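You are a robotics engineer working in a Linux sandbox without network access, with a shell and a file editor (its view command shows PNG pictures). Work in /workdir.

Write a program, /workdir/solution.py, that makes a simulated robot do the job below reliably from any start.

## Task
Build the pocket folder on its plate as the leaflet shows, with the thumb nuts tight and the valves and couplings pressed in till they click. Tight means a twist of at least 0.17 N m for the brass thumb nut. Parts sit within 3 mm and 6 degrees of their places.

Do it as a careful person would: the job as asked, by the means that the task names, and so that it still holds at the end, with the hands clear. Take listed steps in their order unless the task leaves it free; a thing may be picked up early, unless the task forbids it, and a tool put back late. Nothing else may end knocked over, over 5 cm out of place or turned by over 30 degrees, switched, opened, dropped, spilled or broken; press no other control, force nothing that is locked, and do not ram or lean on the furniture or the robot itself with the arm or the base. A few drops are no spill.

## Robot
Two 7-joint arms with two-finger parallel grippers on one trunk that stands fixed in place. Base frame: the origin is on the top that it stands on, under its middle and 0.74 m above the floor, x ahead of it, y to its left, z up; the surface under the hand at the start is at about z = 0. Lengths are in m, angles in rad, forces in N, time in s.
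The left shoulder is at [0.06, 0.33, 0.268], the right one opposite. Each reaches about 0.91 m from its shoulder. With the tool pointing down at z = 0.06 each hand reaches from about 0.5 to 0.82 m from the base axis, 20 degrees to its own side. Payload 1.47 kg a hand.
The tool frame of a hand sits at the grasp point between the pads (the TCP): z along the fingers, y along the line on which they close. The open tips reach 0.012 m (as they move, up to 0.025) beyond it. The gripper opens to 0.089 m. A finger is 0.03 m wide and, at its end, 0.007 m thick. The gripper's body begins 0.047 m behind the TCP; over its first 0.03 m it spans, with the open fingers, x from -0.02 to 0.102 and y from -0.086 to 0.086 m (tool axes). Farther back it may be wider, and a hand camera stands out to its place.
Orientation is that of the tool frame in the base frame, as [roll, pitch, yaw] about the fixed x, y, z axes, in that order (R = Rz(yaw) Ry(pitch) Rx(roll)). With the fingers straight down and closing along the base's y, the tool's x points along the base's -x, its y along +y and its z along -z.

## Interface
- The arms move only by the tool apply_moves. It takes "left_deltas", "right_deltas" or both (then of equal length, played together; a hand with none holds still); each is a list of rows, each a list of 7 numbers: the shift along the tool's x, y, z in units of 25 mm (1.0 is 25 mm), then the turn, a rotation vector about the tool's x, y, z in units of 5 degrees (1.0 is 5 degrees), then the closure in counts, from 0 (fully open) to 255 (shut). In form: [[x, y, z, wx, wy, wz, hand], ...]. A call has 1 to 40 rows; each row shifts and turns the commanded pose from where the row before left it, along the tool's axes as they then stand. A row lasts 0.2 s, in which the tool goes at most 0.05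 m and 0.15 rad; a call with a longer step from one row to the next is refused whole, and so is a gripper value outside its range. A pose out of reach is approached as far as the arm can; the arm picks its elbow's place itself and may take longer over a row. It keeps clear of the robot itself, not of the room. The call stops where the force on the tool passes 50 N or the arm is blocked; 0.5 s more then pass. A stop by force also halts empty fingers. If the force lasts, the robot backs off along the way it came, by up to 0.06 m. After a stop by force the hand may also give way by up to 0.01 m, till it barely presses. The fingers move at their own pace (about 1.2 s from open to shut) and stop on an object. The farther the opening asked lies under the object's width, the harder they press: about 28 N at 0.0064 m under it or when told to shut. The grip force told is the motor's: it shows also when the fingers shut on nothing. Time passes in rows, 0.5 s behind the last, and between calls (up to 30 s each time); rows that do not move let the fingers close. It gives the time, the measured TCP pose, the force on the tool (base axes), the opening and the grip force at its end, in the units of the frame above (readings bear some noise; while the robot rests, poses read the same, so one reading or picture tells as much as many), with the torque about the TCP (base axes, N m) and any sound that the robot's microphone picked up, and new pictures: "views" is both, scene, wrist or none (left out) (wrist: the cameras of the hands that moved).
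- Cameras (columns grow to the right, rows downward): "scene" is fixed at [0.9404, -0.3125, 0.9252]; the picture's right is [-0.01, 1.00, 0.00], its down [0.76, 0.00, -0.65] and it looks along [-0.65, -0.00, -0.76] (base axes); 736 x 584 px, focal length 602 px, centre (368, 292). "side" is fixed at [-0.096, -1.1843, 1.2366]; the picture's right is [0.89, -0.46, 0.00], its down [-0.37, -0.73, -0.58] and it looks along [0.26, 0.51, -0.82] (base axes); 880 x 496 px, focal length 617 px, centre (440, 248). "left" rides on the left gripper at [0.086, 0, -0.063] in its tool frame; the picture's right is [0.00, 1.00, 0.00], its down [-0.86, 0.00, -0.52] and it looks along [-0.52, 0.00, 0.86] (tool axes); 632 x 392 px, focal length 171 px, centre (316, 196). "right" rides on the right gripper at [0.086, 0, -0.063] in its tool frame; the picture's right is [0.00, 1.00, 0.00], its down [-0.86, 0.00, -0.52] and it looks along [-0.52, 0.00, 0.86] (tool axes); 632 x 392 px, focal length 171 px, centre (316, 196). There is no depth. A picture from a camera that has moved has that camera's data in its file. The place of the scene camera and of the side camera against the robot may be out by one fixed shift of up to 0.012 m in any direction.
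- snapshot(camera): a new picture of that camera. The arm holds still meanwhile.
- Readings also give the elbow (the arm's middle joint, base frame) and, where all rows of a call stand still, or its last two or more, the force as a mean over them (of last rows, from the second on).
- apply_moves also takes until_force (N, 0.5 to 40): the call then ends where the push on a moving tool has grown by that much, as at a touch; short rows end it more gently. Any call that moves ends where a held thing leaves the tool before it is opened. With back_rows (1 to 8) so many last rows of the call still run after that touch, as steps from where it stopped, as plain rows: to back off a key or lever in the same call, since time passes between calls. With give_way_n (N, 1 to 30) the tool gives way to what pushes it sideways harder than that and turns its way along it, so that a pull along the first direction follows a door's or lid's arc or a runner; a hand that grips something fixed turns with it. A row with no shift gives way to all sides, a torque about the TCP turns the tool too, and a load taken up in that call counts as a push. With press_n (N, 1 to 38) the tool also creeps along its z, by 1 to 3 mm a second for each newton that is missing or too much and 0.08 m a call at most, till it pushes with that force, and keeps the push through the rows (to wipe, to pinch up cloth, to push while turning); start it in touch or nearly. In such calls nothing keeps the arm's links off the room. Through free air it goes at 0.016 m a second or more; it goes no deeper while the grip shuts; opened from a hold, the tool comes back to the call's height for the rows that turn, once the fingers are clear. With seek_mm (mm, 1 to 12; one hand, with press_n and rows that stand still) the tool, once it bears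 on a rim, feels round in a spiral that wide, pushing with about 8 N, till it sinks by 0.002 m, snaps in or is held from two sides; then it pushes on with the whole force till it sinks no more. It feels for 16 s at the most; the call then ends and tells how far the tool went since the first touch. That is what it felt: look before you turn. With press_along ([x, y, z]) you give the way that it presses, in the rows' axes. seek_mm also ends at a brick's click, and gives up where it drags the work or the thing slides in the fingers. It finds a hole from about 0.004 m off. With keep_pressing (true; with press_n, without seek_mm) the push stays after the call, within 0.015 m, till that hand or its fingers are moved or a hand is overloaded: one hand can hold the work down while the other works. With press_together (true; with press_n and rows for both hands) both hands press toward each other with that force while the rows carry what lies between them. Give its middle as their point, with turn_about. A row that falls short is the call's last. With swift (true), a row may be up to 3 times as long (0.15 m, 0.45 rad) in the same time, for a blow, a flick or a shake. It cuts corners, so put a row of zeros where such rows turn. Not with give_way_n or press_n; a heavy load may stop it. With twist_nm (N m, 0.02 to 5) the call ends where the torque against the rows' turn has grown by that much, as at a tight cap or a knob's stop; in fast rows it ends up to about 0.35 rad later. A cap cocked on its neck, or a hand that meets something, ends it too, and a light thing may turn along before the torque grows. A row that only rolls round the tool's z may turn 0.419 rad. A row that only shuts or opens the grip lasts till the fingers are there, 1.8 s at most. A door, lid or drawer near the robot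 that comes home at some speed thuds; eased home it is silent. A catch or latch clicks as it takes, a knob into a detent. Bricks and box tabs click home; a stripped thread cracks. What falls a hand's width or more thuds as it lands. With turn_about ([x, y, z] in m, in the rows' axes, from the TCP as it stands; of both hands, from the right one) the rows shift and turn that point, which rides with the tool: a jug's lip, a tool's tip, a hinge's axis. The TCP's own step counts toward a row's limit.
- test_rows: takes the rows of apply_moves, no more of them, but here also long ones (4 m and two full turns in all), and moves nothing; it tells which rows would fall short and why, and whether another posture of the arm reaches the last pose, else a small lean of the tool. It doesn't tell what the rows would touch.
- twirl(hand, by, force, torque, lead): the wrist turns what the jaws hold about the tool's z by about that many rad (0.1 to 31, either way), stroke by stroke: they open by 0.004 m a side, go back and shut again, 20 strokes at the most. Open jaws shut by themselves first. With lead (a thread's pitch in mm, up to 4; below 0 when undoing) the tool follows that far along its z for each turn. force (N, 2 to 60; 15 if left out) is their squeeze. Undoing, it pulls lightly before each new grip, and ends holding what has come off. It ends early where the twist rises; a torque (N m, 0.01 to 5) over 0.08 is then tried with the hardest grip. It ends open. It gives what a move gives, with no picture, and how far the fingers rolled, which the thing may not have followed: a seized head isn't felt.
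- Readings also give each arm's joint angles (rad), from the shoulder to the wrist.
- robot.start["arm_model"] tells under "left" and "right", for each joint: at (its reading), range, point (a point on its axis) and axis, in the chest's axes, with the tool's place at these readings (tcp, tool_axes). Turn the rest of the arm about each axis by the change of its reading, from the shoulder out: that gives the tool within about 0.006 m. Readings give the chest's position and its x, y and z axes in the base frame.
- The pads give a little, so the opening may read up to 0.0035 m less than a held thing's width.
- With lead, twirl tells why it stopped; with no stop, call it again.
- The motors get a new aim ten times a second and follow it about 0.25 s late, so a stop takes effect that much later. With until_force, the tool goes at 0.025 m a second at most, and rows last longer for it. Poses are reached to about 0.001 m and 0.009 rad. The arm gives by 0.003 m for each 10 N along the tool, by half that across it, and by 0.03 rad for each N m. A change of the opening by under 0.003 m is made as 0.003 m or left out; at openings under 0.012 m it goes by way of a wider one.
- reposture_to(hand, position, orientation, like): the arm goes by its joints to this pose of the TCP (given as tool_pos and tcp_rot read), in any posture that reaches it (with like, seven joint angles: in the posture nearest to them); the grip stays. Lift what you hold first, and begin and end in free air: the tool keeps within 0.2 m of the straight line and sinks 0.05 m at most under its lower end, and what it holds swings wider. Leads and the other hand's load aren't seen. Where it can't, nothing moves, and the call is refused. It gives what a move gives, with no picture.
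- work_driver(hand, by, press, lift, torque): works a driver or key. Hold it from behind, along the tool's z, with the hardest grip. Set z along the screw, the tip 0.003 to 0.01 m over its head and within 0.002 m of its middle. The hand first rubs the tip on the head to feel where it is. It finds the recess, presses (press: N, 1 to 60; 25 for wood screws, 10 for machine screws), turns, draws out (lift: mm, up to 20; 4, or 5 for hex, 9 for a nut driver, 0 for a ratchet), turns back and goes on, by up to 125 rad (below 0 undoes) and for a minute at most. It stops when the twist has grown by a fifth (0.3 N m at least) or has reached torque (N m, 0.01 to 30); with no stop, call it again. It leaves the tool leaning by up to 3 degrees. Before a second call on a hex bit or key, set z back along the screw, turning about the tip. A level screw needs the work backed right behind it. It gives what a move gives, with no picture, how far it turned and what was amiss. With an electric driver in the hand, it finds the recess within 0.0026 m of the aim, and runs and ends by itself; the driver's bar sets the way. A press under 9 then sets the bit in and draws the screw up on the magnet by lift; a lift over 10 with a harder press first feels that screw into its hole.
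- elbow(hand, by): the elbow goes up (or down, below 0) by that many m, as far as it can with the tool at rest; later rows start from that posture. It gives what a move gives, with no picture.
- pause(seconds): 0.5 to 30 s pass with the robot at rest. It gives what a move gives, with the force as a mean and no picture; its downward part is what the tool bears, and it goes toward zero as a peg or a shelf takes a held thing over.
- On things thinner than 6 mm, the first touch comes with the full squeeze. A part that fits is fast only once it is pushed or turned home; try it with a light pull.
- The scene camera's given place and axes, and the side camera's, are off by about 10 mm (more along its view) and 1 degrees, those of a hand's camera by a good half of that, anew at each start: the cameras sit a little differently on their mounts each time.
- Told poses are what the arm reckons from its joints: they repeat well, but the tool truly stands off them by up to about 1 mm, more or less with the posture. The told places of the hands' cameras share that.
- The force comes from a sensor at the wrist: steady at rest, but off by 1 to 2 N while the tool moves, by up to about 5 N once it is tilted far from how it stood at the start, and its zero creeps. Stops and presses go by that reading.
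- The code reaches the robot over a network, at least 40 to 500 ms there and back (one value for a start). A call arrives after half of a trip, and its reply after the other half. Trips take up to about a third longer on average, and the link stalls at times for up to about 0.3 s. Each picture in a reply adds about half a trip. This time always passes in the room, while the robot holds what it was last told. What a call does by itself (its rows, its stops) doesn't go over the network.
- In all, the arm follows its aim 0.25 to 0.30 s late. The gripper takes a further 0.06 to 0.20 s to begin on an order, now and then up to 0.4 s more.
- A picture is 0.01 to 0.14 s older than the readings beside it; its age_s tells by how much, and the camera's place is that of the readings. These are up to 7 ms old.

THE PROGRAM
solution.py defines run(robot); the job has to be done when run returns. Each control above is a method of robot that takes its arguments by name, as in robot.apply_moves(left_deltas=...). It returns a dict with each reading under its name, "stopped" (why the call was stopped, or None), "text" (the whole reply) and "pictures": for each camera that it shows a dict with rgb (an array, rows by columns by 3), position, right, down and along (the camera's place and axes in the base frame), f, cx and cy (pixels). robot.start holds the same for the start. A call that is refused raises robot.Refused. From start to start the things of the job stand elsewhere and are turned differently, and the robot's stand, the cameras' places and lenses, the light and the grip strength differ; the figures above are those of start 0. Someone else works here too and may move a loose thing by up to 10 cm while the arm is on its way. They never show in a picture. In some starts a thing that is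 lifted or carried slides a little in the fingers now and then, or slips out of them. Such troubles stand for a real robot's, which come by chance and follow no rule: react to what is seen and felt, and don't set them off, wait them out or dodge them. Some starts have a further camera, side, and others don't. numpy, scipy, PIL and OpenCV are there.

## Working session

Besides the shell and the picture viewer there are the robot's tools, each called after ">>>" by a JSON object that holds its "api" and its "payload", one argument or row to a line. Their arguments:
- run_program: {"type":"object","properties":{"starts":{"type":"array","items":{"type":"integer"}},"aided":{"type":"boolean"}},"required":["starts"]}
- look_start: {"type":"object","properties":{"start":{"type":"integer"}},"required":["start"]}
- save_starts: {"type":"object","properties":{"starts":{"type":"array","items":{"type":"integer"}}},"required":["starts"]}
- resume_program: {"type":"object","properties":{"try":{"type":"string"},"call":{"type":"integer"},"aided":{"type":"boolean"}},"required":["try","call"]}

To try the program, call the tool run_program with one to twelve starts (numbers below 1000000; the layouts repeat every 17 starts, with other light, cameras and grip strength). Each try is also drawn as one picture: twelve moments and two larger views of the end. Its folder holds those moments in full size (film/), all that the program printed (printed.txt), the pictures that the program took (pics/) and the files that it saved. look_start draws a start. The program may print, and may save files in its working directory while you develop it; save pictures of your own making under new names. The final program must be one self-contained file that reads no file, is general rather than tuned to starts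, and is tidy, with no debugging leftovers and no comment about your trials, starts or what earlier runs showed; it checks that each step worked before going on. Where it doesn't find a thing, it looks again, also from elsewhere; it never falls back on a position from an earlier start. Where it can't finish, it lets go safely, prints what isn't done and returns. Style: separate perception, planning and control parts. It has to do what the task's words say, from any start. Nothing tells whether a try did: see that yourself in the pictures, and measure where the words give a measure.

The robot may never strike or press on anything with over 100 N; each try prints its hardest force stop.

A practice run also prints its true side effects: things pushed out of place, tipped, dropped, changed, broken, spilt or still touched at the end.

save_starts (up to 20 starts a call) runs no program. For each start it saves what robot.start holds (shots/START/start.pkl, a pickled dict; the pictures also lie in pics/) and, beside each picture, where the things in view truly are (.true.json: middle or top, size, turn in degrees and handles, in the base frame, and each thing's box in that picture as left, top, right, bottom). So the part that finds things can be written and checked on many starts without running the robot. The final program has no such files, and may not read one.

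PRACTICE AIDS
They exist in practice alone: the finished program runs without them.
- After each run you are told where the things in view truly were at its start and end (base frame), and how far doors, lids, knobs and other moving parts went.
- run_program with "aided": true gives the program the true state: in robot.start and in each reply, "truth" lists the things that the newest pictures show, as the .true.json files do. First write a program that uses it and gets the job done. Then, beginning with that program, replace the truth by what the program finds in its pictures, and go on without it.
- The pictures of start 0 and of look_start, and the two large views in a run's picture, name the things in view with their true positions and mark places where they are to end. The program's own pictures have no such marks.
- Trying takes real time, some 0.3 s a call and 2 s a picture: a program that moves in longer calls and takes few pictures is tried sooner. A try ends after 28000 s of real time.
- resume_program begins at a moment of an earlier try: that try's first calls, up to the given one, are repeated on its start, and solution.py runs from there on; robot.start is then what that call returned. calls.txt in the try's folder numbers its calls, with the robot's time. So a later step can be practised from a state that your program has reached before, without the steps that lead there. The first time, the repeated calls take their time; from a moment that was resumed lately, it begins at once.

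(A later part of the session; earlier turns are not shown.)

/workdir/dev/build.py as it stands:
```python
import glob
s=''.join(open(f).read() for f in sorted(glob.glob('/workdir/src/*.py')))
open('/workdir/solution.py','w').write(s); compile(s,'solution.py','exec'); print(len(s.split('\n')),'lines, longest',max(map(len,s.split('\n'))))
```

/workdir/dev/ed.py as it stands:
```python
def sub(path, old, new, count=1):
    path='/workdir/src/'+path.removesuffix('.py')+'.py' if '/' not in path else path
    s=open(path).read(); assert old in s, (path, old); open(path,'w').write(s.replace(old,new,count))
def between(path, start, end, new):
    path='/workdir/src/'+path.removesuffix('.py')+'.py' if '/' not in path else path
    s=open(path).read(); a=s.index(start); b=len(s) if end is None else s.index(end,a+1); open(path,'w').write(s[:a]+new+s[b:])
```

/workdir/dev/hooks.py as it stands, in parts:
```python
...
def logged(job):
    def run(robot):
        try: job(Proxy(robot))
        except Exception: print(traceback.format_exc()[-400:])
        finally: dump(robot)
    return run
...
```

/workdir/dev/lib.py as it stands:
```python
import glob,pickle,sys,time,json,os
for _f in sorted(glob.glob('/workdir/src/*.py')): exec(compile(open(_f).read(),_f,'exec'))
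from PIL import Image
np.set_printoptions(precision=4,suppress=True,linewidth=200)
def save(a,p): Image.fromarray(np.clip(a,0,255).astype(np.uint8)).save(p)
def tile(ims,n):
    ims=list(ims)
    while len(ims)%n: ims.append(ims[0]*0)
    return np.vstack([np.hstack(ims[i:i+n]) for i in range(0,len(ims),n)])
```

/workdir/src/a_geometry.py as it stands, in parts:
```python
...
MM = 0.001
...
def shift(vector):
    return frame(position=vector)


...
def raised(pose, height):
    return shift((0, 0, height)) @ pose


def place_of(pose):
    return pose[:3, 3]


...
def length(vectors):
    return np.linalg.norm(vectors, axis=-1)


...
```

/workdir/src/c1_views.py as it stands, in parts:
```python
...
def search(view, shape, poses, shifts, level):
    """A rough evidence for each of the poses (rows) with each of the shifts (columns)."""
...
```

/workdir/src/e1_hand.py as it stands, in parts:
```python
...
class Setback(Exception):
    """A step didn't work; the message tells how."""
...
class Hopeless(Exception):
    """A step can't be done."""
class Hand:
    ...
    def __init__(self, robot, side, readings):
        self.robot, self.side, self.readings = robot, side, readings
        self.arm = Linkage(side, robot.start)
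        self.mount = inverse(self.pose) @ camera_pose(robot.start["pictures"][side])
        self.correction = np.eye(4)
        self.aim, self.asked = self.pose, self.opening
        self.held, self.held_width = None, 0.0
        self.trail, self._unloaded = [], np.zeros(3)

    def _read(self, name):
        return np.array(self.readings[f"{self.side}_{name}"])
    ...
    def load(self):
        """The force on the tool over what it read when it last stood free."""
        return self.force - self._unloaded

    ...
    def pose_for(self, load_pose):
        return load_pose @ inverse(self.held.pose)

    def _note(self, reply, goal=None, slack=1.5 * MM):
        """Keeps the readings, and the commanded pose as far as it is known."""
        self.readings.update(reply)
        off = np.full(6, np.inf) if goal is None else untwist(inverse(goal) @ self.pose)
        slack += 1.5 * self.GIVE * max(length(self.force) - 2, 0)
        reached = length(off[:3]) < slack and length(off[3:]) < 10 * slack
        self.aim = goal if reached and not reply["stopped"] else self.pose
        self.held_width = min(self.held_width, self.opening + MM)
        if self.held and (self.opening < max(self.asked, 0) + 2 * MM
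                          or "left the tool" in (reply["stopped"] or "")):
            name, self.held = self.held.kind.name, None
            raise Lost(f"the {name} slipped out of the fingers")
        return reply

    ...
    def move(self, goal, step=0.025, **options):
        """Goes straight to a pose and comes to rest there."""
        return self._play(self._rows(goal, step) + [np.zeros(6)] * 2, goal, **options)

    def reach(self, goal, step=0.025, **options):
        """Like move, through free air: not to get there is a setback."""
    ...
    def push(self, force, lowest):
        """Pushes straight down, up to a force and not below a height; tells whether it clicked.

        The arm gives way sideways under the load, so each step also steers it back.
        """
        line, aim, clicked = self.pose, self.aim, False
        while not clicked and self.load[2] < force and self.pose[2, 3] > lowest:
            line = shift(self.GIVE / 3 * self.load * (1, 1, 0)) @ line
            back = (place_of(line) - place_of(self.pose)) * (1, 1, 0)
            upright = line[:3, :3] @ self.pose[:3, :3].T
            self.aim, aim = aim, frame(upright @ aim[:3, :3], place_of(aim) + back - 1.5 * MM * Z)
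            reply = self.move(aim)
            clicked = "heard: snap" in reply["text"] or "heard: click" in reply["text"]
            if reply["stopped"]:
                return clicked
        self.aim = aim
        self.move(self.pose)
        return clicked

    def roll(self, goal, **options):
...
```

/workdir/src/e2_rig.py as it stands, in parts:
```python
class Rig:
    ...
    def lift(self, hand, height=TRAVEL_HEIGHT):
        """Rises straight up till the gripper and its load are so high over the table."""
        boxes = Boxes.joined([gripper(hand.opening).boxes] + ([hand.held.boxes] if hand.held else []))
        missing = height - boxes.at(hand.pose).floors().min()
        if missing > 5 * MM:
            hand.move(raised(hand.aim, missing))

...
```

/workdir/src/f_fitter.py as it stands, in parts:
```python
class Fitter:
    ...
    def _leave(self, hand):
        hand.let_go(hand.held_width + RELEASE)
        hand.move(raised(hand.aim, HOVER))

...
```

```bash
cd /workdir && cat src/f_fitter.py
```

```text
class Fitter:
    """Takes parts up and brings them home; checks each step, and starts over where it fails."""

    TRIES = 20
    SEATED = 2.2 * MM
    THREAD, PITCH = 6 * MM, 1 * MM
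    TIGHT, FULL_TWIST = 0.19, 0.25
    MOUTH, DETENT = 3.5 * MM, 4.7 * MM
    NUDGE, HELD_PUSH, FULL_PUSH = 9, 24, 41

    def __init__(self, rig):
        self.rig, self.scene, self.planner = rig, rig.scene, rig.planner
        self.doubts = []

    def fit(self, kind, base, offset):
        """Brings a part of a kind to its seat on a base, and gives it as it sits there."""
        self.planner.dead_ends.clear()
        for _ in range(self.TRIES):
            goals = spins(kind, base.pose @ offset)
            for thing in self.scene.sure(kind):
                if self._is_on_pins(thing, goals[0]):
                    return self._accept(thing, goals[0])
            move = self._plan(kind, goals)
            known = [thing for thing in self.scene.certain() if thing is not move.thing]
            try:
                if isinstance(move, Shove):
                    self._shove(move)
                    self.rig.retrieve(kind, known)
                elif move.goals is goals:
                    return self._install(self._take(move), base, goals)
                else:
                    self._lay_down(self._take(move), move.goals)
            except Setback as setback:
                print(f"{kind.name}: {setback}")
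                lost = self.clear_hands() or setback
                if isinstance(lost, Lost):
                    self.rig.retrieve(kind, known, lost.guess)
                elif move.thing.lies_as_usual or move.thing not in self.scene.loose:
                    self.rig.look_round()
                elif not isinstance(setback, Misjudged):
                    self.rig.retrieve(kind, known, move.thing)
        raise Hopeless(f"a {kind.name} could not be fitted")

    def _is_on_pins(self, thing, goal):
        """Whether a part that is held to be loose has come to sit in its place all the same."""
        if thing.kind is not NUT:
            return thing.kind not in PLUGS and distance_between(thing.pose, goal) < self.SEATED
        off = place_of(thing.pose - goal)
        return length(off[:2]) < 5 * MM and abs(off[2]) < self.THREAD + self.SEATED \
            and angle_between(thing.pose[:3, 2], Z) < 6 * DEG

    def _accept(self, thing, goal):
        self.scene.forget(thing)
        self.scene.fitted.append(Thing(thing.kind, shift(place_of(thing.pose - goal) * (1, 1, 0)) @ goal))
        return self.scene.fitted[-1]

    def _plan(self, kind, goals):
        """The next move; where there is none, it looks for more parts, each time more closely."""
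        rig, scene = self.rig, self.scene
        rig.search([kind], rig.last_spot, enough=len(scene.at_hand(kind)))
        for height in (0.24, 0.19, None, None):
            move = self.planner.next_move(scene.sure(kind), goals, rig.postures)
            if move:
                return move
            self.planner.failures.clear()
            scene.forget_seen()
            if len(scene.sure(kind)) == scene.wanted(kind):
                for thing in scene.sure(kind):
                    rig.retrieve(kind, [other for other in scene.certain() if other is not thing], thing)
            elif height:
                rig.search([kind], rig.last_spot, height=height, enough=len(scene.sure(kind)) + 1)
            else:
                rig.retrieve(kind, scene.certain(), radius=0.4)
                rig.last_spot = scene.plate.middle
        raise Hopeless(f"no {kind.name} was found that can be taken")

    def _go_to(self, thing, station):
        """Brings a hand to the hover over a loose thing, and takes a last look at that."""
        hand = self.rig.use(station.side)
        hand.set_opening(station.approach.opening)
        self.rig.last_spot = thing.middle
        self.rig.arrive(hand, [station])
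        if not self.scene.confirm(self.rig.view(hand), thing):
            raise (Setback if thing.lies_as_usual else Lost)("it doesn't lie where it was seen")
        return hand

    def _shove(self, shove):
        """Pushes a thing gently along with the shut fingertips."""
        thing, seen, station = shove.thing, shove.thing.middle, shove.station
        hand = self._go_to(thing, station)
        if length(thing.middle - seen) > 3 * MM:
            raise Misjudged("it lies otherwise than it seemed")
        self.planner.note_failure(hand.side, station.low)
        hand.reach(station.approach.pose, until_force=hand.TOUCH)
        self.scene.forget(thing)
        hand.touch(shift(shove.way) @ station.approach.pose)
        hand.move(shift(HOVER * Z - 0.1 * shove.way) @ hand.aim)
        self.rig.lift(hand)
        self.rig.last_spot = seen + shove.way

    def _take(self, transfer):
        """Picks a thing up, and gives the hand that holds it."""
        thing, grip, station = transfer.thing, transfer.grip, transfer.station
        hand = self._go_to(thing, station)
        approach = approach_to_take(thing, grip, self.scene.obstacles(but=thing))
        pose = thing.pose @ grip.tool
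        if distance_between(pose, station.approach.pose) > (15 if approach else 2.5) * MM:
            if not approach:
                self.planner.note_failure(hand.side, station.low)
            raise Misjudged("it lies otherwise than it seemed")
        approach = approach or station.approach._replace(pose=pose)
        hover = shift(approach.back) @ approach.pose
        hand.set_opening(approach.opening)
        try:
            hand.reach(hover)
            hand.reach(approach.pose, until_force=hand.TOUCH + 2)
            hand.grasp(thing.kind, grip, approach.pose)
        except Setback as setback:
            self.planner.note_failure(hand.side, station.low, for_good=isinstance(setback, Barred))
            hand.set_opening(approach.opening)
            hand.move(hover)
            raise
        self.scene.loose.remove(thing)
        hand.reach(hover)
        self.rig.lift(hand)
        return hand

    def _bring(self, hand, goals, leeways=(0,)):
        """Carries the held thing to a hover over one of the goals, and gives that goal."""
        for leeway in leeways:
            stations = self.planner.placings(hand.side, hand.held, hand.held_width,
                                             [raised(goal, leeway) for goal in goals], hand.joints)
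            if stations:
                return raised(self.rig.arrive(hand, stations).approach.pose @ hand.held.pose, -leeway)
        raise Setback("it can't be brought to its place as it is held")

    def _line_up(self, hand, goal, base=None):
        """Measures the held thing and its base anew, and holds it just over its goal."""
        view, held = self.rig.view(hand), hand.held
        evidence, pose = measure_in_hand(view, held)
        if evidence > 0.7 * held.kind.chance:
            held.pose, swung = pose, angle_between(pose[:3, 2], held.pose[:3, 2])
            if swung > 45 * DEG:
                raise Setback("it is held the wrong way round")
        if base in self.scene.fitted:
            others = self.scene.bodies(but=base) + [Body(held.shape, hand.load_pose)]
            pose = measure_seated(view, base, others)
            goal, base.pose = pose @ inverse(base.pose) @ goal, pose
        grip = Grip(0, inverse(held.pose), hand.held_width)
        started = raised(goal, self.DETENT if held.kind in PLUGS else 0)
        if base and not approaches_to_leave(held.kind, grip, [started], self.scene.obstacles(), -MM):
            raise Setback("it has slid too far in the fingers")
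        hand.reach(hand.pose_for(raised(goal, held.kind.entry + 5 * MM if base else 0.015)))
        return goal

    @staticmethod
    def _lower(hand, goal):
        """Lowers the held thing till it touches, and tells how high over its goal it stands."""
        hand.touch(raised(hand.aim, goal[2, 3] - (hand.aim @ hand.held.pose)[2, 3] - 2.5 * MM))
        return hand.load_pose[2, 3] - goal[2, 3]

    def _leave(self, hand):
        hand.let_go(hand.held_width + RELEASE)
        hand.move(raised(hand.aim, HOVER))

    def _lay_down(self, hand, goals):
        kind = hand.held.kind
        goal = self._line_up(hand, self._bring(hand, goals, (0, DROP, 2 * DROP, 3 * DROP)))
        self._lower(hand, goal)
        left = Thing(kind, unspun(kind, goal))
        thing = Thing(kind, settled(left, self.scene.floors))
        self.scene.adopt(thing)
        self._leave(hand)
        shows = left.lies_as_usual and self.scene.confirm(self.rig.view(hand), thing)
        self.rig.lift(hand, max(TRAVEL_HEIGHT, thing.top + 0.02))
        if not shows:
            raise Lost("it has been laid down and must be looked at anew", thing)

    def _install(self, hand, base, goals):
        kind = hand.held.kind
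        goal = self._bring(hand, goals)
        for attempt in range(2 if kind in PLUGS else 3):
            goal = self._line_up(hand, goal, base)
            if self._find_hole(hand, goal) if kind in PLUGS else self._find_pins(hand, goal, attempt):
                break
            hand.move(hand.pose_for(raised(goal, hand.load_pose[2, 3] - goal[2, 3] + 3 * MM)))
            hand.reach(hand.pose_for(raised(goal, kind.entry + 0.02)))
        else:
            raise Setback("it doesn't go into its place")
        thing = Thing(kind, goal)
        if kind in PLUGS:
            self._plug_in(hand, thing)
        else:
            self._leave(hand)
            self._verify(hand, Thing(kind, raised(goal, self.THREAD)) if kind is NUT else thing)
            self.scene.fitted.append(thing)
        return thing

    def _find_pins(self, hand, goal, attempt):
        """Brings the held thing down onto its pins; tells whether it went there."""
        kind = hand.held.kind
        home = self.SEATED + (self.THREAD if kind is NUT else 0)
        height = self._lower(hand, goal)
        for _ in range(2):
            if home < height < kind.entry + (3 + 3 * attempt) * MM:
                hand.feel_round((3 + attempt) * MM)
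                height = self._lower(hand, goal)
        return height < home

    def _find_hole(self, hand, goal):
        """Tries the held plug at its hole and close round it; tells whether its stem went in."""
        entry = hand.held.kind.entry
        ring = circle(1.6 * MM, corners=6)[[3, 0, 2, 4, 1, 5]]
        for x, y in np.vstack([(0, 0), ring, 2 * ring[:2]]):
            hand.reach(hand.pose_for(shift((x, y, entry + 4 * MM)) @ goal))
            if self._lower(hand, goal) > entry + 3 * MM:
                return False
            if hand.load_pose[2, 3] - goal[2, 3] > entry - self.MOUTH:
                hand.push(self.NUDGE, hand.pose_for(raised(goal, self.DETENT))[2, 3])
            if hand.load_pose[2, 3] - goal[2, 3] < entry - self.MOUTH:
                return True
        return False

    def _plug_in(self, hand, plug):
        """Pushes a plug home as it is held, or where the grip is too weak for that, from above."""
        start = hand.pose
        try:
            clicked = hand.push(self.HELD_PUSH, hand.pose_for(raised(plug.pose, -MM))[2, 3])
        except Lost:
            clicked = False
        if hand.held and not clicked and length(place_of(hand.pose - start)[:2]) > 2.2 * MM:
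            raise Setback("it gives way sideways instead of going in")
        self.scene.fitted.append(plug)
        self._leave(hand)
        self.rig.lift(hand)
        used = []
        for _ in range(0 if clicked else 5):
            try:
                if self._press_home(plug, used):
                    return
            except Lost:
                self.scene.fitted.remove(plug)
                raise
            except Setback as setback:
                print(f"{plug.kind.name}: {setback}")
        if not clicked:
            raise Hopeless(f"a {plug.kind.name} stands in its hole but doesn't click")

    def _press_home(self, plug, used):
        """Takes a plug that stands in its hole by the neck and pushes; tells whether it is home.

        The fingers set it straight as they shut, so they come from another side each time.
        """
        kind, opening = plug.kind, 32 * MM
        height = kind.shoulder + tip_reach(kind.neck) - tip_reach(opening)
        self.rig.lift(self.rig.hands[self.rig.active])
        stations = self.planner.overheads(plug, height, opening, self.rig.postures)
        if not stations:
            raise Hopeless(f"no hand can press the {kind.name} in")
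        stations.sort(key=lambda station: station.cost + 3 * sum(
            (station.approach.pose[:3, 1] @ axis) ** 2 for axis in used[-1:]))
        hand = self.rig.use(stations[0].side)
        hand.set_opening(opening)
        home = self.rig.arrive(hand, [each for each in stations if each.side == hand.side]).approach.pose
        used.append(home[:3, 1])
        try:
            for height in (self.DETENT + 2 * MM, kind.entry):
                hand.set_opening(opening)
                hand.reach(raised(home, height), until_force=hand.TOUCH)
                if hand.shut_on(kind.neck) < kind.neck + 2 * MM:
                    break
            if hand.opening < kind.neck - 4 * MM:
                raise Lost("it doesn't stand in its hole")
            if hand.opening < kind.neck - 0.9 * MM and kind in COUPLINGS:
                hand.hold(kind, inverse(home) @ end_over_end(kind, plug.pose))
                raise Lost("it stands upside down")
            clicked = hand.push(self.FULL_PUSH, home[2, 3] - 1.5 * MM)
            is_down = -MM < hand.pose[2, 3] - home[2, 3] < 2.2 * MM
            if is_down and not clicked:
                self.doubts.append(f"a {kind.name} is fully in, but no click was heard")
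            return clicked or is_down
        finally:
            if not hand.held:
                hand.set_opening(opening)
            hand.move(raised(home, HOVER))

    def _verify(self, hand, thing):
        """Makes sure with a picture, or with a second one from above, that a thing sits in place."""
        rivals = [raised(thing.pose, height) for height in (5 * MM, thing.kind.entry)]
        rivals.append(thing.pose @ turn(Z, np.pi))
        view = self.rig.view(hand)
        self.rig.lift(hand)
        if not stands_at(view, thing, self.scene.bodies(), rivals):
            view = self.rig.look_at(thing.middle, 0.16)
            if view and not stands_at(view, thing, self.scene.bodies(), rivals):
                raise Lost("it doesn't show in its place", thing)

    def tighten(self, nut):
        """Screws down a nut that sits on its stud."""
        top = self.THREAD
        for _ in range(4):
            try:
                options = self.planner.turnings(nut, self.rig.postures)
                if not options:
                    raise Hopeless("no hand can turn the nut")
                station, roll = options[0]
                hand = self.rig.use(station.side)
                hand.set_opening(station.approach.opening)
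                self.rig.arrive(hand, [station])
                top = self._turn_till_tight(hand, station.approach, roll, top)
                hand.move(raised(hand.aim, HOVER))
                return self._verify(hand, nut)
            except Setback as setback:
                print(f"thumb nut: {setback}")
                self.planner.note_failure(station.side, station.low, for_good=True)
                self.clear_hands()
        raise Hopeless("a thumb nut could not be tightened")

    def _turn_till_tight(self, hand, approach, roll, top):
        """Turns stroke by stroke, following the thread down, till the twist has risen twice.

        A weak grip slips round the tight nut before the full twist ends the stroke.
        """
        def pose(angle, height):
            return raised(approach.pose, height) @ turn(Z, angle)

        hand.reach(pose(0, top), until_force=hand.TOUCH + 2)
        stops, fall = 0, self.PITCH * roll / np.pi
        for _ in range(int(2 * self.THREAD / fall)):
            hand.roll(pose(-roll, top))
            if distance_between(hand.pose, pose(-roll, top)) > 1.5 * MM:
                hand.reach(pose(-roll, top))
            idle = hand.torque[2]
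            hand.squeeze(NUT_WIDTH)
            top = max(top - fall, 0)
            ran_on = hand.roll(pose(roll, top), twist_nm=self.FULL_TWIST)
            stops = 0 if ran_on and hand.torque[2] - idle < self.TIGHT else stops + 1
            hand.set_opening(approach.opening)
            if stops == 2:
                return top
        raise Setback("it doesn't come up tight")

    def clear_hands(self):
        """Lays down what is held and lifts the hands clear; gives the loss if that goes wrong."""
        self.rig.last_spot = place_of(self.rig.hands[self.rig.active].pose)
        for hand in self.rig.hands.values():
            try:
                self.rig.lift(hand)
                if hand.held:
                    self._put_away(hand)
            except Lost as lost:
                print(lost)
                self.rig.last_spot = place_of(hand.pose)
                self.clear_hands()
                return lost
        return None

    def _put_away(self, hand):
        """Lays the held thing in the open, as usual if it can; else it is set down where it is."""
        kind = hand.held.kind
        for down in [kind.down] + kind.ends + kind.likely_faces + leanings(Thing(kind, hand.load_pose)):
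            for places in self.planner.resting_places(kind, down):
                goals = [place @ rest for place in places for rest in kind.rests(down)]
                try:
                    return self._lay_down(hand, goals)
                except Lost:
                    raise
                except Setback:
                    self.rig.lift(hand)
        hand.touch(raised(hand.aim, -Body(kind.shape, hand.load_pose).floor))
        guess = Thing(kind, hand.load_pose)
        self._leave(hand)
        raise Lost(f"the {kind.name} had to be set down where it was", guess)
```

```bash
cd /workdir && cat dev/hooks.py; cat dev/rl.py | head -40; grep -h -o "heard:[^\n]*" runs/*/*/log.txt 2>/dev/null | cut -c1-60 | sort | uniq -c | sort -rn | head
```

```text
# development only: logs calls and views
exec(open('/workdir/dev/lib.py').read())
import traceback,inspect,shutil
LOG=dict(views=[],marks=[]); CALLS=[int(os.environ.get('CALL0',0))]; T0=time.time(); OUT=open('log.txt','w',buffering=1)
shutil.copytree('/workdir/src','src_used',dirs_exist_ok=True)
_print=print
def note(*a): _print(*a,file=OUT)
def print(*a,**k):
    if 'INJ' not in str(a[0]) and 'laid down' not in str(a[0]): _print('[%d]'%CALLS[0],*a,**k)
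    note('PRINT',*a)
def who():
    f=sys._getframe(2); names=[]
    while f and len(names)<3:
        n=f.f_code.co_name
        if f.f_code.co_filename.startswith('/workdir/src') and not n.startswith(('_play','_note','<','move','_follow','go_by','picture','view','action')): names.append(n)
        f=f.f_back
    return '<'.join(names)
class Proxy:
    def __init__(s,r): s._r=r; s.start=r.start; s.Refused=r.Refused
    def __getattr__(s,n):
        f=getattr(s._r,n)
        def g(**k):
            CALLS[0]+=1
            try: o=f(**k)
            except s.Refused as e: CALLS[0]-=1; note(CALLS[0],'REFUSED',n,who(),str(e)[:30],np.round(k.get('position',0),3),np.round(k.get('like',0),2)); LOG.setdefault('refused',[]).append((k,RIGS[-1].postures,RIGS[-1].hands[k.get('hand','left')].opening)); raise
            side=k.get('hand') or k.get('camera') or ('left' if 'left_deltas' in k else 'right')
            if 'truth' in o and o['truth']: LOG['truth']=o['truth']
            if n=='test_rows': return o
            if n=='snapshot': note(CALLS[0],'snap',side,who(),'view',len(LOG['views'])); return o
            extra=[l for l in o['text'].split('\n') if not l.startswith(('left_','right_','chest','clock','stops so far','hardest press')) and 'joints allow' not in l]
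            note('%d %.0fs %s %s %s'%(CALLS[0],o['clock'],side[0],n[:5],who()),np.round(np.array(o[side+'_tool_pos'])*1000,1),'F',o[side+'_contact_force'],'T',o[side+'_torque'],'w',o[side+'_grip_width'],*[e[:200] for e in extra],*(['q',o[side+'_joint angles']] if n[:5]=='repos' or 'roll' in who() else []))
            LOG['clock']=o['clock']
            return o
        return g
_view=Rig.view; _init=View.__init__
def init(s,picture,tool,opening,balls,correction):
    _init(s,picture,tool,opening,balls,correction); p=dict(picture); p['rgb']=cv2.imencode('.png',picture['rgb'])[1]; s.raw=dict(call=CALLS[0],picture=p,tool=tool,opening=opening,balls=balls)
View.__init__=init
def view(s,hand):
    v=_view(s,hand); v.raw.update(side=hand.side,tag=who(),held=hand.held and (hand.held.kind.name,hand.held.pose.copy()),state=state(s),truth=LOG.get('truth'),joints=s.postures); LOG['views'].append(v.raw); return v
Rig.view=view
def state(rig):
    sc=rig.scene; return dict(plate=sc.plate and sc.plate.pose,leaflet=sc.leaflet and sc.leaflet.pose,loose=[(t.kind.name,t.pose,t.evidence,t.pixel,t.support) for t in sc.loose],fitted=[(t.kind.name,t.pose) for t in sc.fitted],corr={k:h.correction for k,h in rig.hands.items()},ground=np.array(sc.ground))
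RIGS=[]; _rinit=Rig.__init__
def rinit(s,robot): _rinit(s,robot); RIGS.append(s)
Rig.__init__=rinit
def spy(owner,name,show):
    f=owner[name] if isinstance(owner,dict) else inspect.getattr_static(owner,name); static=isinstance(f,staticmethod); f=f.__func__ if static else f
    def g(*a,**k):
        t=time.process_time(); r=f(*a,**k)
        try: note('   #',name,show(r,*a),*(['cpu %.1f'%(time.process_time()-t)] if time.process_time()-t>1 else []))
        except Exception as e: note('   # spy',name,repr(e))
        return r
    if isinstance(owner,dict): owner[name]=g
    else: setattr(owner,name,staticmethod(g) if static else g)
def six(a,b): return np.round(untwist(inverse(a)@b)/[MM,MM,MM,DEG,DEG,DEG],1)
def tdesc(p): return 'None' if not p else '%s %s c%.1f tilt%.0f op%.0f at %s'%(p.thing.kind.name,p.station.side,p.cost,np.degrees(np.arcsin(p.station.approach.pose[2,0])),(p.station.approach.opening-(p.grip.width if hasattr(p,'grip') else 0))/MM,np.round(p.thing.middle,3))
exec(open('/workdir/dev/spies.py').read())
def dump(robot):
    sys.stdout.flush()
    LOG['start']={k:v for k,v in robot.start.items() if k!='pictures'}; LOG['end']=state(RIGS[-1]); LOG['mount']={k:h.mount for k,h in RIGS[-1].hands.items()}
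    pickle.dump(LOG,open('log.pkl','wb')); print('fitted %d, clock %.0f cpu %.0f real %.0f views %d'%(len(LOG['end']['fitted']),LOG.get('clock',0),time.process_time(),time.time()-T0,len(LOG['views'])))
def logged(job):
    def run(robot):
        try: job(Proxy(robot))
        except Exception: print(traceback.format_exc()[-400:])
        finally: dump(robot)
    return run
def devjob(order):
    def job(robot):
        rig=Rig(robot); f=Fitter(rig); rig.find_fixtures(); rig.search(KINDS,rig.scene.plate.middle); done={}
        for name,kind,base,seat in order:
            try:
                if base is None or base in done:
                    done[name]=f.fit(kind,done[base] if base else rig.scene.plate,seat)
                    if kind is NUT: f.tighten(done[name])
            except (Setback,Hopeless) as e:
                print('STOP',name,e); f.clear_hands()
        for h in rig.hands.values(): rig.park(h)
    return logged(job)
ORDER=[('t',TEMPLATE,None,TEMPLATE_SEAT)]+[('b%d'%i,k,None,BAR_SEATS[i]) for k,i in ((LONG_BAR,0),(LONG_BAR,3),(SHORT_BAR,1),(SHORT_BAR,2))]+[('c%d'%i,CYLINDER,None,s) for i,s in enumerate(CYLINDER_SEATS)]+[('n%d'%i,NUT,None,s@NUT_SEAT) for i,s in enumerate(CYLINDER_SEATS)]+[('v%d'%i,VALVE,'c%d'%i,VALVE_SEAT) for i in range(4)]+[('m',MANIFOLD,None,MANIFOLD_SEAT),('r',RED_COUPLING,'m',RED_SEAT),('g',GREEN_COUPLING,'m',GREEN_SEAT)]
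def only(*names): return devjob([o for o in ORDER if o[0] in names])
KN={k.name:k for k in KINDS}
def resumed(folder,call,body):
    """Rebuilds the rig as it was at a call of an earlier try, then runs body(rig,fitter)."""
    CALLS[0]=call
    def job(robot):
        L=pickle.load(open('/workdir/runs/%s/log.pkl'%folder,'rb')); st=[v['state'] for v in L['views'] if v['call']<=call][-1]; held=[v['held'] for v in L['views'] if v['call']<=call][-1]
        start={**L['start'],**robot.start}; start['arm_model']=L['start']['arm_model']; start['pictures']={}
        for s in SIDES:
            c=frame(Rotation.from_euler('xyz',start[s+'_tcp_rot']).as_matrix(),start[s+'_tool_pos'])@L['mount'][s]
            start['pictures'][s]=dict(right=c[:3,0],down=c[:3,1],along=c[:3,2],position=c[:3,3])
        robot.start=start; rig=Rig(robot); sc=rig.scene
        sc.plate=Body(PLATE,st['plate']); rig.planner.choose_parking(); rig.planner.floor=PARTS_HEIGHT; sc.leaflet=Body(LEAFLET,st['leaflet'])
        sc.loose=[Thing(KN[n],*r) for n,*r in st['loose']]; sc.fitted=[Thing(KN[n],T) for n,T in st['fitted']]; sc.ground=list(st['ground'])
        for s,h in rig.hands.items(): h.correction=st['corr'][s]
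        rig.active=max(SIDES,key=lambda s:np.abs(rig.postures[s]-rig.planner.parked[s]).max()); h=rig.hands[rig.active]
        if held and start[h.side+'_gripper_force']>8 and h.opening>0.005: h.held=Thing(KN[held[0]],held[1]); h.held_width=h.opening; h.asked=h.opening-h.SQUEEZE
        body(rig,Fitter(rig))
    return logged(job)
# loads run logs
exec(open('/workdir/dev/data.py').read())
KN={k.name:k for k in KINDS}
def rundir(n,s=None): return sorted(glob.glob('/workdir/runs/%03d_start%s'%(n,'*' if s is None else s)))[0]
def runlog(d):
    L=pickle.load(open(d+'/log.pkl','rb')); V=[]
    for r in L['views']:
        if r['picture']['rgb'].ndim<3: r['picture']['rgb']=cv2.imdecode(r['picture']['rgb'],1)
        v=View(r['picture'],r['tool'],r['opening'],r['balls'],L['end']['corr'][r['side']]); v.__dict__.update(side=r['side'],tag=r['tag'],call=r['call'],held=r['held'],state=r['state'],truth=r.get('truth'),joints=r.get('joints')); V.append(v)
    return L,V
def scene_of(L,st):
    arms={s:Linkage(s,L['start']) for s in SIDES}; sc=Scene([a.shoulder for a in arms.values()])
    sc.plate=Body(PLATE,st['plate']); sc.leaflet=Body(LEAFLET,st['leaflet'])
    sc.loose=[Thing(KN[n],*r) for n,*r in st['loose']]; sc.fitted=[Thing(KN[n],T) for n,T in st['fitted']]; sc.ground=list(st['ground'])
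    for t in sc.loose: t.inspected=True
    return sc,arms
import json
def picview(d,n,opening=0.042):
    f=glob.glob('%s/pics/%03d_*.png'%(d,n))[0]; p=json.load(open(f[:-3]+'json')); p['rgb']=cv2.imread(f)[...,::-1].copy()
    mount=frame(np.column_stack([[0,1,0],[-0.857,0,-0.515],[-0.515,0,0.857]]),[0.086,0,-0.063])
    tool=camera_pose(p)@inverse(mount)
    return View(p,tool,opening,MAST_BALLS,np.eye(4))
def rawlog(n,s): return pickle.load(open(rundir(n,s)+'/log.pkl','rb'))
def view_of(L,r):
    p=dict(r['picture']); p['rgb']=cv2.imdecode(p['rgb'],1)
    v=View(p,r['tool'],r['opening'],r['balls'],L['end']['corr'][r['side']]); v.call=r['call']; return v
def crop(v,P,span=0.08,size=150,label='',outlines=()):
    q=v.project(P)[0]; s=size/(span/v.pixel_size(P)); M=np.array([[s,0,size/2-s*(q[0]-0.5)],[0,s,size/2-s*(q[1]-0.5)]])
    im=cv2.warpAffine(v.colours,M,(size,size),flags=cv2.INTER_CUBIC).clip(0,255).astype(np.uint8)
    for sh,T in outlines:
        for q in Outline(v,sh,T).pixels: cv2.circle(im,tuple(map(int,np.round(M@np.r_[q-0.5,1]))),0 if size<200 else 1,(255,0,0),-1)
    cv2.putText(im,label,(2,12),0,0.45,(0,0,255),1); return im
def sheet(ims,n=9,f='/tmp/m.png'):
    ims=list(ims)
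    while len(ims)%n: ims.append(ims[0]*0)
    cv2.imwrite(f,np.vstack([np.hstack(ims[j:j+n]) for j in range(0,len(ims),n)])[...,::-1])
```

```bash
cd /workdir && grep -h -o "heard:.*" runs/*/log.txt 2>/dev/null | sed 's/ q \[.*//' | cut -c1-90 | sort | uniq -c | sort -rn | head -20; ls runs/050_start197; cat runs/050_start197/printed.txt; cat src/g_job.py
```

```text
    509 heard: snap
     97 heard: thud
     16 heard: thud stopped (left hand): the held thing left the tool; the commanded pose is now t
     10 heard: thud stopped (right hand): the held thing left the tool; the commanded pose is now 
      8 heard: snap stopped in row 3 (right hand): the force on the tool passed its limit at 50 N 
      5 heard: snap stopped in row 3 (left hand): the force on the tool passed its limit at 50 N (
      2 heard: thud, thud
      2 heard: thud stopped in row 4 (left hand): the held thing left the tool; the commanded pose
      1 heard: thud stopped in row 5 (left hand): the held thing left the tool; the commanded pose
      1 heard: snap stopped in row 5 (right hand): it sank and bears again, or is held from two si
      1 heard: snap stopped in row 3 (right hand): the held thing left the tool; the commanded pos
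      1 heard: snap stopped in row 2 (left hand): the force on the tool passed its limit at 50 N (
calls.txt
film
film.png
pics
printed.txt
solution.py
template: the template slipped out of the fingers
template: the template slipped out of the fingers
long bar: it doesn't lie where it was seen
valve: the valve slipped out of the fingers
valve: it lies otherwise than it seemed
green coupling: it has been laid down and must be looked at anew
The folder is built.
In doubt: a green coupling is fully in, but no click was heard.


# =============================================================================
# The job
# =============================================================================

# A step names the part, its seat, and the earlier step whose part bears that seat.
Step = namedtuple("Step", "name kind seat base", defaults=[None])

STEPS = [Step("the template", TEMPLATE, TEMPLATE_SEAT)]
STEPS += [Step(f"bar {i + 1}", kind, BAR_SEATS[i])
          for kind, i in ((LONG_BAR, 0), (LONG_BAR, 3), (SHORT_BAR, 1), (SHORT_BAR, 2))]
STEPS += [Step(f"cylinder {i + 1}", CYLINDER, seat) for i, seat in enumerate(CYLINDER_SEATS)]
STEPS += [Step(f"thumb nut {i + 1}", NUT, seat @ NUT_SEAT) for i, seat in enumerate(CYLINDER_SEATS)]
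STEPS += [Step(f"valve {i + 1}", VALVE, VALVE_SEAT, f"cylinder {i + 1}") for i in range(4)]
STEPS += [Step("the manifold", MANIFOLD, MANIFOLD_SEAT),
          Step("the red coupling", RED_COUPLING, RED_SEAT, "the manifold"),
          Step("the green coupling", GREEN_COUPLING, GREEN_SEAT, "the manifold")]


def run(robot):
    rig = Rig(robot)
    fitter, done = Fitter(rig), {}
    try:
        rig.find_fixtures()
        rig.search(KINDS, rig.scene.plate.middle)
        for step in STEPS:
            thing = fitter.fit(step.kind, done.get(step.base, rig.scene.plate), step.seat)
            if step.kind is NUT:
                fitter.tighten(thing)
            done[step.name] = thing
    except (Setback, Hopeless) as trouble:
        print(f"Stopped: {trouble}.")
    try:
        fitter.clear_hands()
        for hand in rig.hands.values():
            rig.park(hand)
    except Setback as setback:
        print(f"The arms stay where they are: {setback}.")
    missing = [step.name for step in STEPS if step.name not in done]
    print(f"Not done: {', '.join(missing)}." if missing else "The folder is built.")
    for doubt in fitter.doubts:
        print(f"In doubt: {doubt}.")
```

```bash
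cd /workdir && tail -45 runs/050_start197/calls.txt | cut -c1-220
```

```text
1166 2392.3 s reposture_to
1167 2393.8 s apply_moves
1168 2394.1 s snapshot
1169 2395.9 s apply_moves
1170 2397.3 s apply_moves
1171 2399.2 s apply_moves
1172 2400.6 s apply_moves
1173 2402.0 s apply_moves
1174 2403.5 s apply_moves
1175 2404.9 s apply_moves
1176 2406.4 s apply_moves
1177 2407.8 s apply_moves
1178 2409.2 s apply_moves
1179 2410.8 s apply_moves
1180 2412.2 s apply_moves
1181 2413.7 s apply_moves
1182 2415.0 s apply_moves
1183 2416.5 s apply_moves
1184 2417.7 s apply_moves
1185 2419.3 s apply_moves
1186 2420.8 s apply_moves
1187 2422.4 s apply_moves
1188 2424.3 s reposture_to
1189 2425.8 s apply_moves
1190 2428.5 s apply_moves
1191 2430.1 s apply_moves
1192 2431.5 s apply_moves
1193 2432.9 s apply_moves
1194 2434.3 s apply_moves
1195 2435.8 s apply_moves
1196 2437.2 s apply_moves
1197 2438.6 s apply_moves
1198 2440.0 s apply_moves
1199 2441.4 s apply_moves
1200 2442.7 s apply_moves
1201 2444.2 s apply_moves
1202 2445.6 s apply_moves
1203 2447.0 s apply_moves
1204 2448.4 s apply_moves
1205 2449.8 s apply_moves
1206 2450.9 s apply_moves
1207 2452.2 s apply_moves
1208 2453.9 s apply_moves
1209 2456.6 s reposture_to
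1210 2459.0 s reposture_to
```

```bash
cd /workdir && head -30 src/a_geometry.py && cat > /tmp/e.py <<'EOF'
exec(open('/workdir/dev/ed.py').read())
sub('e1_hand','''        self.trail, self._unloaded = [], np.zeros(3)
''','''        self.trail, self._unloaded = [], np.zeros(3)
        self.clicked = False
''')
sub('e1_hand','''        """Keeps the readings, and the commanded pose as far as it is known."""
        self.readings.update(reply)
''','''        """Keeps the readings, a click, and the commanded pose as far as it is known."""
        self.readings.update(reply)
        self.clicked |= bool(re.search("heard:.*(snap|click)", reply["text"]))
''')
sub('e1_hand','''        """Pushes straight down, up to a force and not below a height; tells whether it clicked.
''','''        """Pushes straight down till it has clicked, up to a force and not below a height.
''')
sub('e1_hand','''        line, aim, clicked = self.pose, self.aim, False
        while not clicked and self.load[2]''','''        line, aim = self.pose, self.aim
        while not self.clicked and self.load[2]''')
sub('e1_hand','''            reply = self.move(aim)
            clicked = "heard: snap" in reply["text"] or "heard: click" in reply["text"]
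            if reply["stopped"]:
                return clicked
        self.aim = aim
        self.move(self.pose)
        return clicked
''','''            if self.move(aim)["stopped"]:
                return
        self.aim = aim
        self.move(self.pose)
''')
sub('f_fitter','''            hand.reach(hand.pose_for(shift((x, y, entry + 4 * MM)) @ goal))
''','''            hand.reach(hand.pose_for(shift((x, y, entry + 4 * MM)) @ goal))
            hand.clicked = False
''')
sub('f_fitter','''        try:
            clicked = hand.push(self.HELD_PUSH, hand.pose_for(raised(plug.pose, -MM))[2, 3])
        except Lost:
            clicked = False
        if hand.held and not clicked and length(place_of(hand.pose - start)[:2]) > 2.2 * MM:
            raise Setback("it gives way sideways instead of going in")
        self.scene.fitted.append(plug)
        self._leave(hand)
        self.rig.lift(hand)
        used = []
        for _ in range(0 if clicked else 5):
''','''        with suppress(Lost):
            hand.push(self.HELD_PUSH, hand.pose_for(raised(plug.pose, -MM))[2, 3])
        if hand.held and not hand.clicked and length(place_of(hand.pose - start)[:2]) > 2.2 * MM:
            raise Setback("it gives way sideways instead of going in")
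        self.scene.fitted.append(plug)
        self._leave(hand)
        self.rig.lift(hand)
        if hand.clicked:
            return
        used = []
        for _ in range(5):
''')
sub('f_fitter','''        if not clicked:
            raise Hopeless(f"a {plug.kind.name} stands in its hole but doesn't click")
''','''        raise Hopeless(f"a {plug.kind.name} stands in its hole but doesn't click")
''')
sub('f_fitter','''        used.append(home[:3, 1])
''','''        used.append(home[:3, 1])
        hand.clicked = False
''')
sub('f_fitter','''            clicked = hand.push(self.FULL_PUSH, home[2, 3] - 1.5 * MM)
''','''            hand.push(self.FULL_PUSH, home[2, 3] - 1.5 * MM)
''')
sub('f_fitter','''            if is_down and not clicked:''','''            if is_down and not hand.clicked:''')
sub('f_fitter','''            return clicked or is_down''','''            return hand.clicked or is_down''')
EOF
python /tmp/e.py; grep -n "suppress\|^import\|^from" src/*.py; grep -n "push\|click" dev/spies.py dev/inject.py
```

```text
"""Builds the pocket folder on its plate, step by step as the leaflet shows.

The file has six parts: geometry, models of the things, perception, planning,
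control and the job itself.  Poses are 4 x 4 matrices, lengths are in metres.
"""

import functools
import itertools
from collections import namedtuple

import cv2
import numpy as np
from scipy import ndimage
from scipy.sparse.csgraph import dijkstra
from scipy.spatial import Delaunay
from scipy.spatial.transform import Rotation

MM = 0.001
DEG = np.pi / 180
X, Y, Z = np.eye(3)


# =============================================================================
# Geometry
# =============================================================================

def frame(rotation=np.eye(3), position=(0, 0, 0)):
    pose = np.eye(4)
    pose[:3, :3] = rotation
    pose[:3, 3] = position
src/a_geometry.py:7:import functools
src/a_geometry.py:8:import itertools
src/a_geometry.py:9:from collections import namedtuple
src/a_geometry.py:11:import cv2
src/a_geometry.py:12:import numpy as np
src/a_geometry.py:13:from scipy import ndimage
src/a_geometry.py:14:from scipy.sparse.csgraph import dijkstra
src/a_geometry.py:15:from scipy.spatial import Delaunay
src/a_geometry.py:16:from scipy.spatial.transform import Rotation
src/f_fitter.py:230:        with suppress(Lost):
dev/spies.py:10:spy(Hand,'push',lambda r,s,f,low:'%s height %.1f'%(r,(s.pose[2,3]-low)/MM-2.5))
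```

```bash
cd /workdir && cat > /tmp/e.py <<'EOF'
exec(open('/workdir/dev/ed.py').read())
sub('a_geometry','''import itertools
from collections import namedtuple
''','''import itertools
import re
from collections import namedtuple
from contextlib import suppress
''')
EOF
python /tmp/e.py; sed -i "s/%(r,(s.pose\[2,3\]-low)/%(s.clicked,(s.pose[2,3]-low)/" dev/spies.py; cp -r src bak/src21; python dev/build.py && cp solution.py bak/solution21.py && python -c "import solution" && awk 'length>110' solution.py; wc -l solution.py; cat > solution.py <<'EOF'
exec(open('/workdir/dev/hooks.py').read())
run=logged(run)
EOF
```

```text
3336 lines, longest 110
3335 solution.py
```

>>> {"api": "run_program", "payload": {
  "starts": [197,193,192,194]
}}

```text
start 197: the program ran to its end; ended at 2176 s after 1071 calls; force stops 0; side effects: none; picture: runs/052_start197/film.png
truly, at the start (base frame, m): pocket template middle [0.466, 0.436, 0.013], turned 157.0 degrees; long folding bar middle [0.263, 0.385, 0.014], turned -53.0 degrees; air cylinder middle [0.354, -0.361, 0.015], turned -177.0 degrees; short folding bar middle [0.339, 0.599, 0.014], turned 114.0 degrees; air cylinder middle [0.054, -0.12, 0.015], turned -132.0 degrees; short folding bar middle [0.027, 0.142, 0.014], turned -23.0 degrees; air cylinder middle [0.105, -0.202, 0.015], turned 76.0 degrees; long folding bar middle [0.125, 0.462, 0.014], turned -143.0 degrees; air cylinder middle [0.228, -0.264, 0.015], turned -153.0 degrees; air manifold middle [0.24, 0.573, 0.011], turned 121.0 degrees; brass thumb nut middle [0.47, -0.036, 0.007], turned -164.0 degrees; throttle valve middle [0.474, -0.16, 0.007], turned 40.0 degrees; brass thumb nut middle [0.238, -0.129, 0.007],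 turned 3.0 degrees; throttle valve middle [0.375, -0.096, 0.007], turned -178.0 degrees; brass thumb nut middle [0.471, -0.091, 0.007], turned 174.0 degrees; throttle valve middle [0.175, -0.41, 0.007], turned -66.0 degrees
truly, at the end (base frame, m): pocket template middle [0.294, 0.1, 0.027], turned -90.0 degrees; long folding bar middle [0.308, 0.181, 0.028], turned 3.0 degrees; air cylinder middle [0.305, 0.22, 0.029], turned 3.0 degrees; short folding bar middle [0.224, 0.062, 0.028], turned 116.0 degrees; air cylinder middle [0.189, 0.156, 0.029], turned 63.0 degrees; short folding bar middle [0.224, 0.138, 0.028], turned 63.0 degrees; air cylinder middle [0.306, -0.02, 0.029], turned 177.0 degrees; long folding bar middle [0.308, 0.019, 0.028], turned 177.0 degrees; air cylinder middle [0.19, 0.044, 0.029], turned 117.0 degrees; air manifold middle [0.399, 0.1, 0.025], turned -90.0 degrees; brass thumb nut middle [0.162, 0.031, 0.051], turned -140.0 degrees; throttle valve middle [0.192, 0.154, 0.051], turned -36.0 degrees; brass thumb nut middle [0.162, 0.169, 0.051], turned -68.0 degrees; throttle valve middle [0.306, -0.017, 0.051], turned 0.0 degrees; brass thumb nut middle [0.304, 0.25, 0.051], turned 174.0 degrees; throttle valve middle [0.192, 0.045, 0.051], turned 117.0 degrees
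[81] template: it doesn't lie where it was seen
[800] valve: the valve slipped out of the fingers
[1066] The folder is built.
[1066] fitted 20, clock 2176 cpu 142 real 2092 views 104

start 193: the program ran to its end; ended at 2875 s after 1436 calls; force stops 0; side effects: none; picture: runs/052_start193/film.png
truly, at the start (base frame, m): pocket template middle [0.359, 0.603, 0.013], turned 155.0 degrees; long folding bar middle [0.096, 0.576, 0.014], turned -76.0 degrees; air cylinder middle [0.308, 0.025, 0.015], turned -128.0 degrees; short folding bar middle [0.206, 0.592, 0.014], turned 160.0 degrees; air cylinder middle [0.041, -0.157, 0.015], turned 66.0 degrees; short folding bar middle [0.124, 0.781, 0.014], turned 0.0 degrees; air cylinder middle [0.29, -0.204, 0.015], turned -69.0 degrees; long folding bar middle [0.18, 0.686, 0.014], turned 157.0 degrees; air cylinder middle [0.544, -0.181, 0.015], turned -122.0 degrees; air manifold middle [0.315, 0.819, 0.011], turned -147.0 degrees; brass thumb nut middle [0.24, -0.105, 0.007], turned 140.0 degrees; throttle valve middle [0.52, 0.274, 0.007], turned -171.0 degrees; brass thumb nut middle [0.124, 0.015, 0.007], turned -6.0 degrees; throttle valve middle [0.57, -0.017, 0.007], turned 153.0 degrees; brass thumb nut middle [0.346, -0.083, 0.007], turned -76.0 degrees; throttle valve middle [0.511, 0.035, 0.007], turned -27.0 degrees
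truly, at the end (base frame, m): pocket template middle [0.344, 0.3, 0.027], turned -90.0 degrees; long folding bar middle [0.358, 0.219, 0.028], turned 177.0 degrees; air cylinder middle [0.239, 0.244, 0.029], turned 117.0 degrees; short folding bar middle [0.274, 0.262, 0.028], turned 116.0 degrees; air cylinder middle [0.24, 0.355, 0.029], turned 63.0 degrees; short folding bar middle [0.274, 0.337, 0.028], turned 63.0 degrees; air cylinder middle [0.356, 0.419, 0.029], turned 3.0 degrees; long folding bar middle [0.358, 0.381, 0.028], turned 3.0 degrees; air cylinder middle [0.355, 0.18, 0.029], turned 177.0 degrees; air manifold middle [0.448, 0.3, 0.025], turned -90.0 degrees; brass thumb nut middle [0.354, 0.45, 0.051], turned 168.0 degrees; throttle valve middle [0.241, 0.354, 0.051], turned -54.0 degrees; brass thumb nut middle [0.354, 0.15, 0.051], turned -46.0 degrees; throttle valve middle [0.356, 0.183, 0.051], turned -89.0 degrees; brass thumb nut middle [0.212, 0.231, 0.051], turned 2.0 degrees; throttle valve middle [0.356, 0.417, 0.051], turned -18.0 degrees
[160] long bar: the long bar slipped out of the fingers
[182] long bar: the long bar slipped out of the fingers
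[201] long bar: the left hand met something on its way
[253] long bar: it lies otherwise than it seemed
[283] short bar: the short bar slipped out of the fingers
[328] short bar: the short bar slipped out of the fingers
[382] cylinder: it doesn't lie where it was seen
[894] valve: it is held the wrong way round
[980] valve: the valve slipped out of the fingers
[1067] valve: the valve slipped out of the fingers
[1094] no view: the right arm found no way
[1094] no view: the right arm found no way
[1097] no view: the right arm found no way
[1097] no view: the right arm found no way
[1407] The folder is built.
[1407] fitted 20, clock 2874 cpu 304 real 2727 views 186

start 192: the program ran to its end; ended at 2606 s after 1386 calls; force stops 0; side effects: none; picture: runs/052_start192/film.png
truly, at the start (base frame, m): pocket template middle [0.439, 0.036, 0.013], turned 27.0 degrees; long folding bar middle [0.091, -0.041, 0.014], turned 102.0 degrees; air cylinder middle [0.133, -0.67, 0.015], turned 22.0 degrees; short folding bar middle [0.264, 0.02, 0.014], turned 105.0 degrees; air cylinder middle [0.322, -0.57, 0.015], turned -120.0 degrees; short folding bar middle [0.102, 0.078, 0.014], turned -23.0 degrees; air cylinder middle [0.323, -0.716, 0.015], turned 162.0 degrees; long folding bar middle [0.267, 0.095, 0.014], turned 172.0 degrees; air cylinder middle [0.228, -0.85, 0.015], turned 92.0 degrees; air manifold middle [0.376, 0.204, 0.011], turned -178.0 degrees; brass thumb nut middle [0.086, -0.418, 0.007], turned -32.0 degrees; throttle valve middle [0.526, -0.586, 0.007], turned 172.0 degrees; brass thumb nut middle [0.119, -0.54, 0.007], turned -118.0 degrees; throttle valve middle [0.246, -0.781, 0.007], turned 165.0 degrees; brass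 thumb nut middle [0.15, -0.468, 0.007], turned -161.0 degrees; throttle valve middle [0.411, -0.505, 0.007], turned -117.0 degrees
truly, at the end (base frame, m): pocket template middle [0.345, -0.301, 0.027], turned -90.0 degrees; long folding bar middle [0.358, -0.381, 0.028], turned 177.0 degrees; air cylinder middle [0.239, -0.356, 0.029], turned 117.0 degrees; short folding bar middle [0.274, -0.262, 0.028], turned 64.0 degrees; air cylinder middle [0.239, -0.245, 0.029], turned 63.0 degrees; short folding bar middle [0.273, -0.338, 0.028], turned 116.0 degrees; air cylinder middle [0.356, -0.181, 0.029], turned 3.0 degrees; long folding bar middle [0.358, -0.219, 0.028], turned 3.0 degrees; air cylinder middle [0.356, -0.42, 0.029], turned 177.0 degrees; air manifold middle [0.449, -0.3, 0.025], turned -90.0 degrees; brass thumb nut middle [0.354, -0.45, 0.051], turned 78.0 degrees; throttle valve middle [0.242, -0.354, 0.051], turned 0.0 degrees; brass thumb nut middle [0.354, -0.15, 0.051], turned -56.0 degrees; throttle valve middle [0.356, -0.183, 0.051], turned -36.0 degrees; brass thumb nut middle [0.212, -0.369, 0.051], turned 105.0 degrees; throttle valve middle [0.357, -0.418, 0.051], turned -93.0 degrees
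[227] short bar: the short bar slipped out of the fingers
[293] cylinder: it doesn't lie where it was seen
[344] cylinder: the cylinder slipped out of the fingers
[373] cylinder: the cylinder slipped out of the fingers
[1061] valve: it doesn't lie where it was seen
[1207] manifold: the manifold slipped out of the fingers
[1369] The folder is built.
[1369] fitted 20, clock 2606 cpu 240 real 2493 views 169

start 194: the program ran to its end; ended at 2322 s after 1141 calls; force stops 0; side effects: none; picture: runs/052_start194/film.png
truly, at the start (base frame, m): pocket template middle [0.432, 0.645, 0.013], turned -171.0 degrees; long folding bar middle [0.19, 0.769, 0.014], turned 160.0 degrees; air cylinder middle [0.29, -0.037, 0.015], turned 106.0 degrees; short folding bar middle [0.34, 0.808, 0.014], turned -31.0 degrees; air cylinder middle [0.153, -0.207, 0.015], turned -100.0 degrees; short folding bar middle [0.292, 0.705, 0.014], turned 147.0 degrees; air cylinder middle [0.332, -0.106, 0.015], turned -102.0 degrees; long folding bar middle [0.103, 0.537, 0.014], turned -66.0 degrees; air cylinder middle [0.434, -0.142, 0.015], turned 172.0 degrees; air manifold middle [0.29, 0.589, 0.011], turned 93.0 degrees; brass thumb nut middle [0.136, 0.182, 0.007], turned -65.0 degrees; throttle valve middle [0.075, 0.072, 0.007], turned 96.0 degrees; brass thumb nut middle [0.207, -0.149, 0.007], turned 56.0 degrees; throttle valve middle [0.314, 0.051, 0.007], turned 142.0 degrees; brass thumb nut middle [0.145, -0.093, 0.007], turned 89.0 degrees; throttle valve middle [0.045, 0.2, 0.007], turned 176.0 degrees
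truly, at the end (base frame, m): pocket template middle [0.345, 0.3, 0.027], turned -90.0 degrees; long folding bar middle [0.358, 0.381, 0.028], turned 3.0 degrees; air cylinder middle [0.356, 0.419, 0.029], turned 3.0 degrees; short folding bar middle [0.274, 0.262, 0.028], turned 117.0 degrees; air cylinder middle [0.356, 0.18, 0.029], turned 177.0 degrees; short folding bar middle [0.274, 0.337, 0.028], turned 64.0 degrees; air cylinder middle [0.239, 0.355, 0.029], turned 63.0 degrees; long folding bar middle [0.358, 0.219, 0.028], turned 177.0 degrees; air cylinder middle [0.239, 0.245, 0.029], turned 116.0 degrees; air manifold middle [0.449, 0.299, 0.025], turned -90.0 degrees; brass thumb nut middle [0.354, 0.45, 0.051], turned -129.0 degrees; throttle valve middle [0.241, 0.246, 0.051], turned -64.0 degrees; brass thumb nut middle [0.212, 0.231, 0.051], turned 140.0 degrees; throttle valve middle [0.356, 0.416, 0.051], turned -54.0 degrees; brass thumb nut middle [0.212, 0.369, 0.051], turned 1.0 degrees; throttle valve middle [0.242, 0.354, 0.051], turned -36.0 degrees
[704] valve: the valve slipped out of the fingers
[815] valve: it is held the wrong way round
[1130] The folder is built.
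[1130] fitted 20, clock 2322 cpu 128 real 2221 views 104
```

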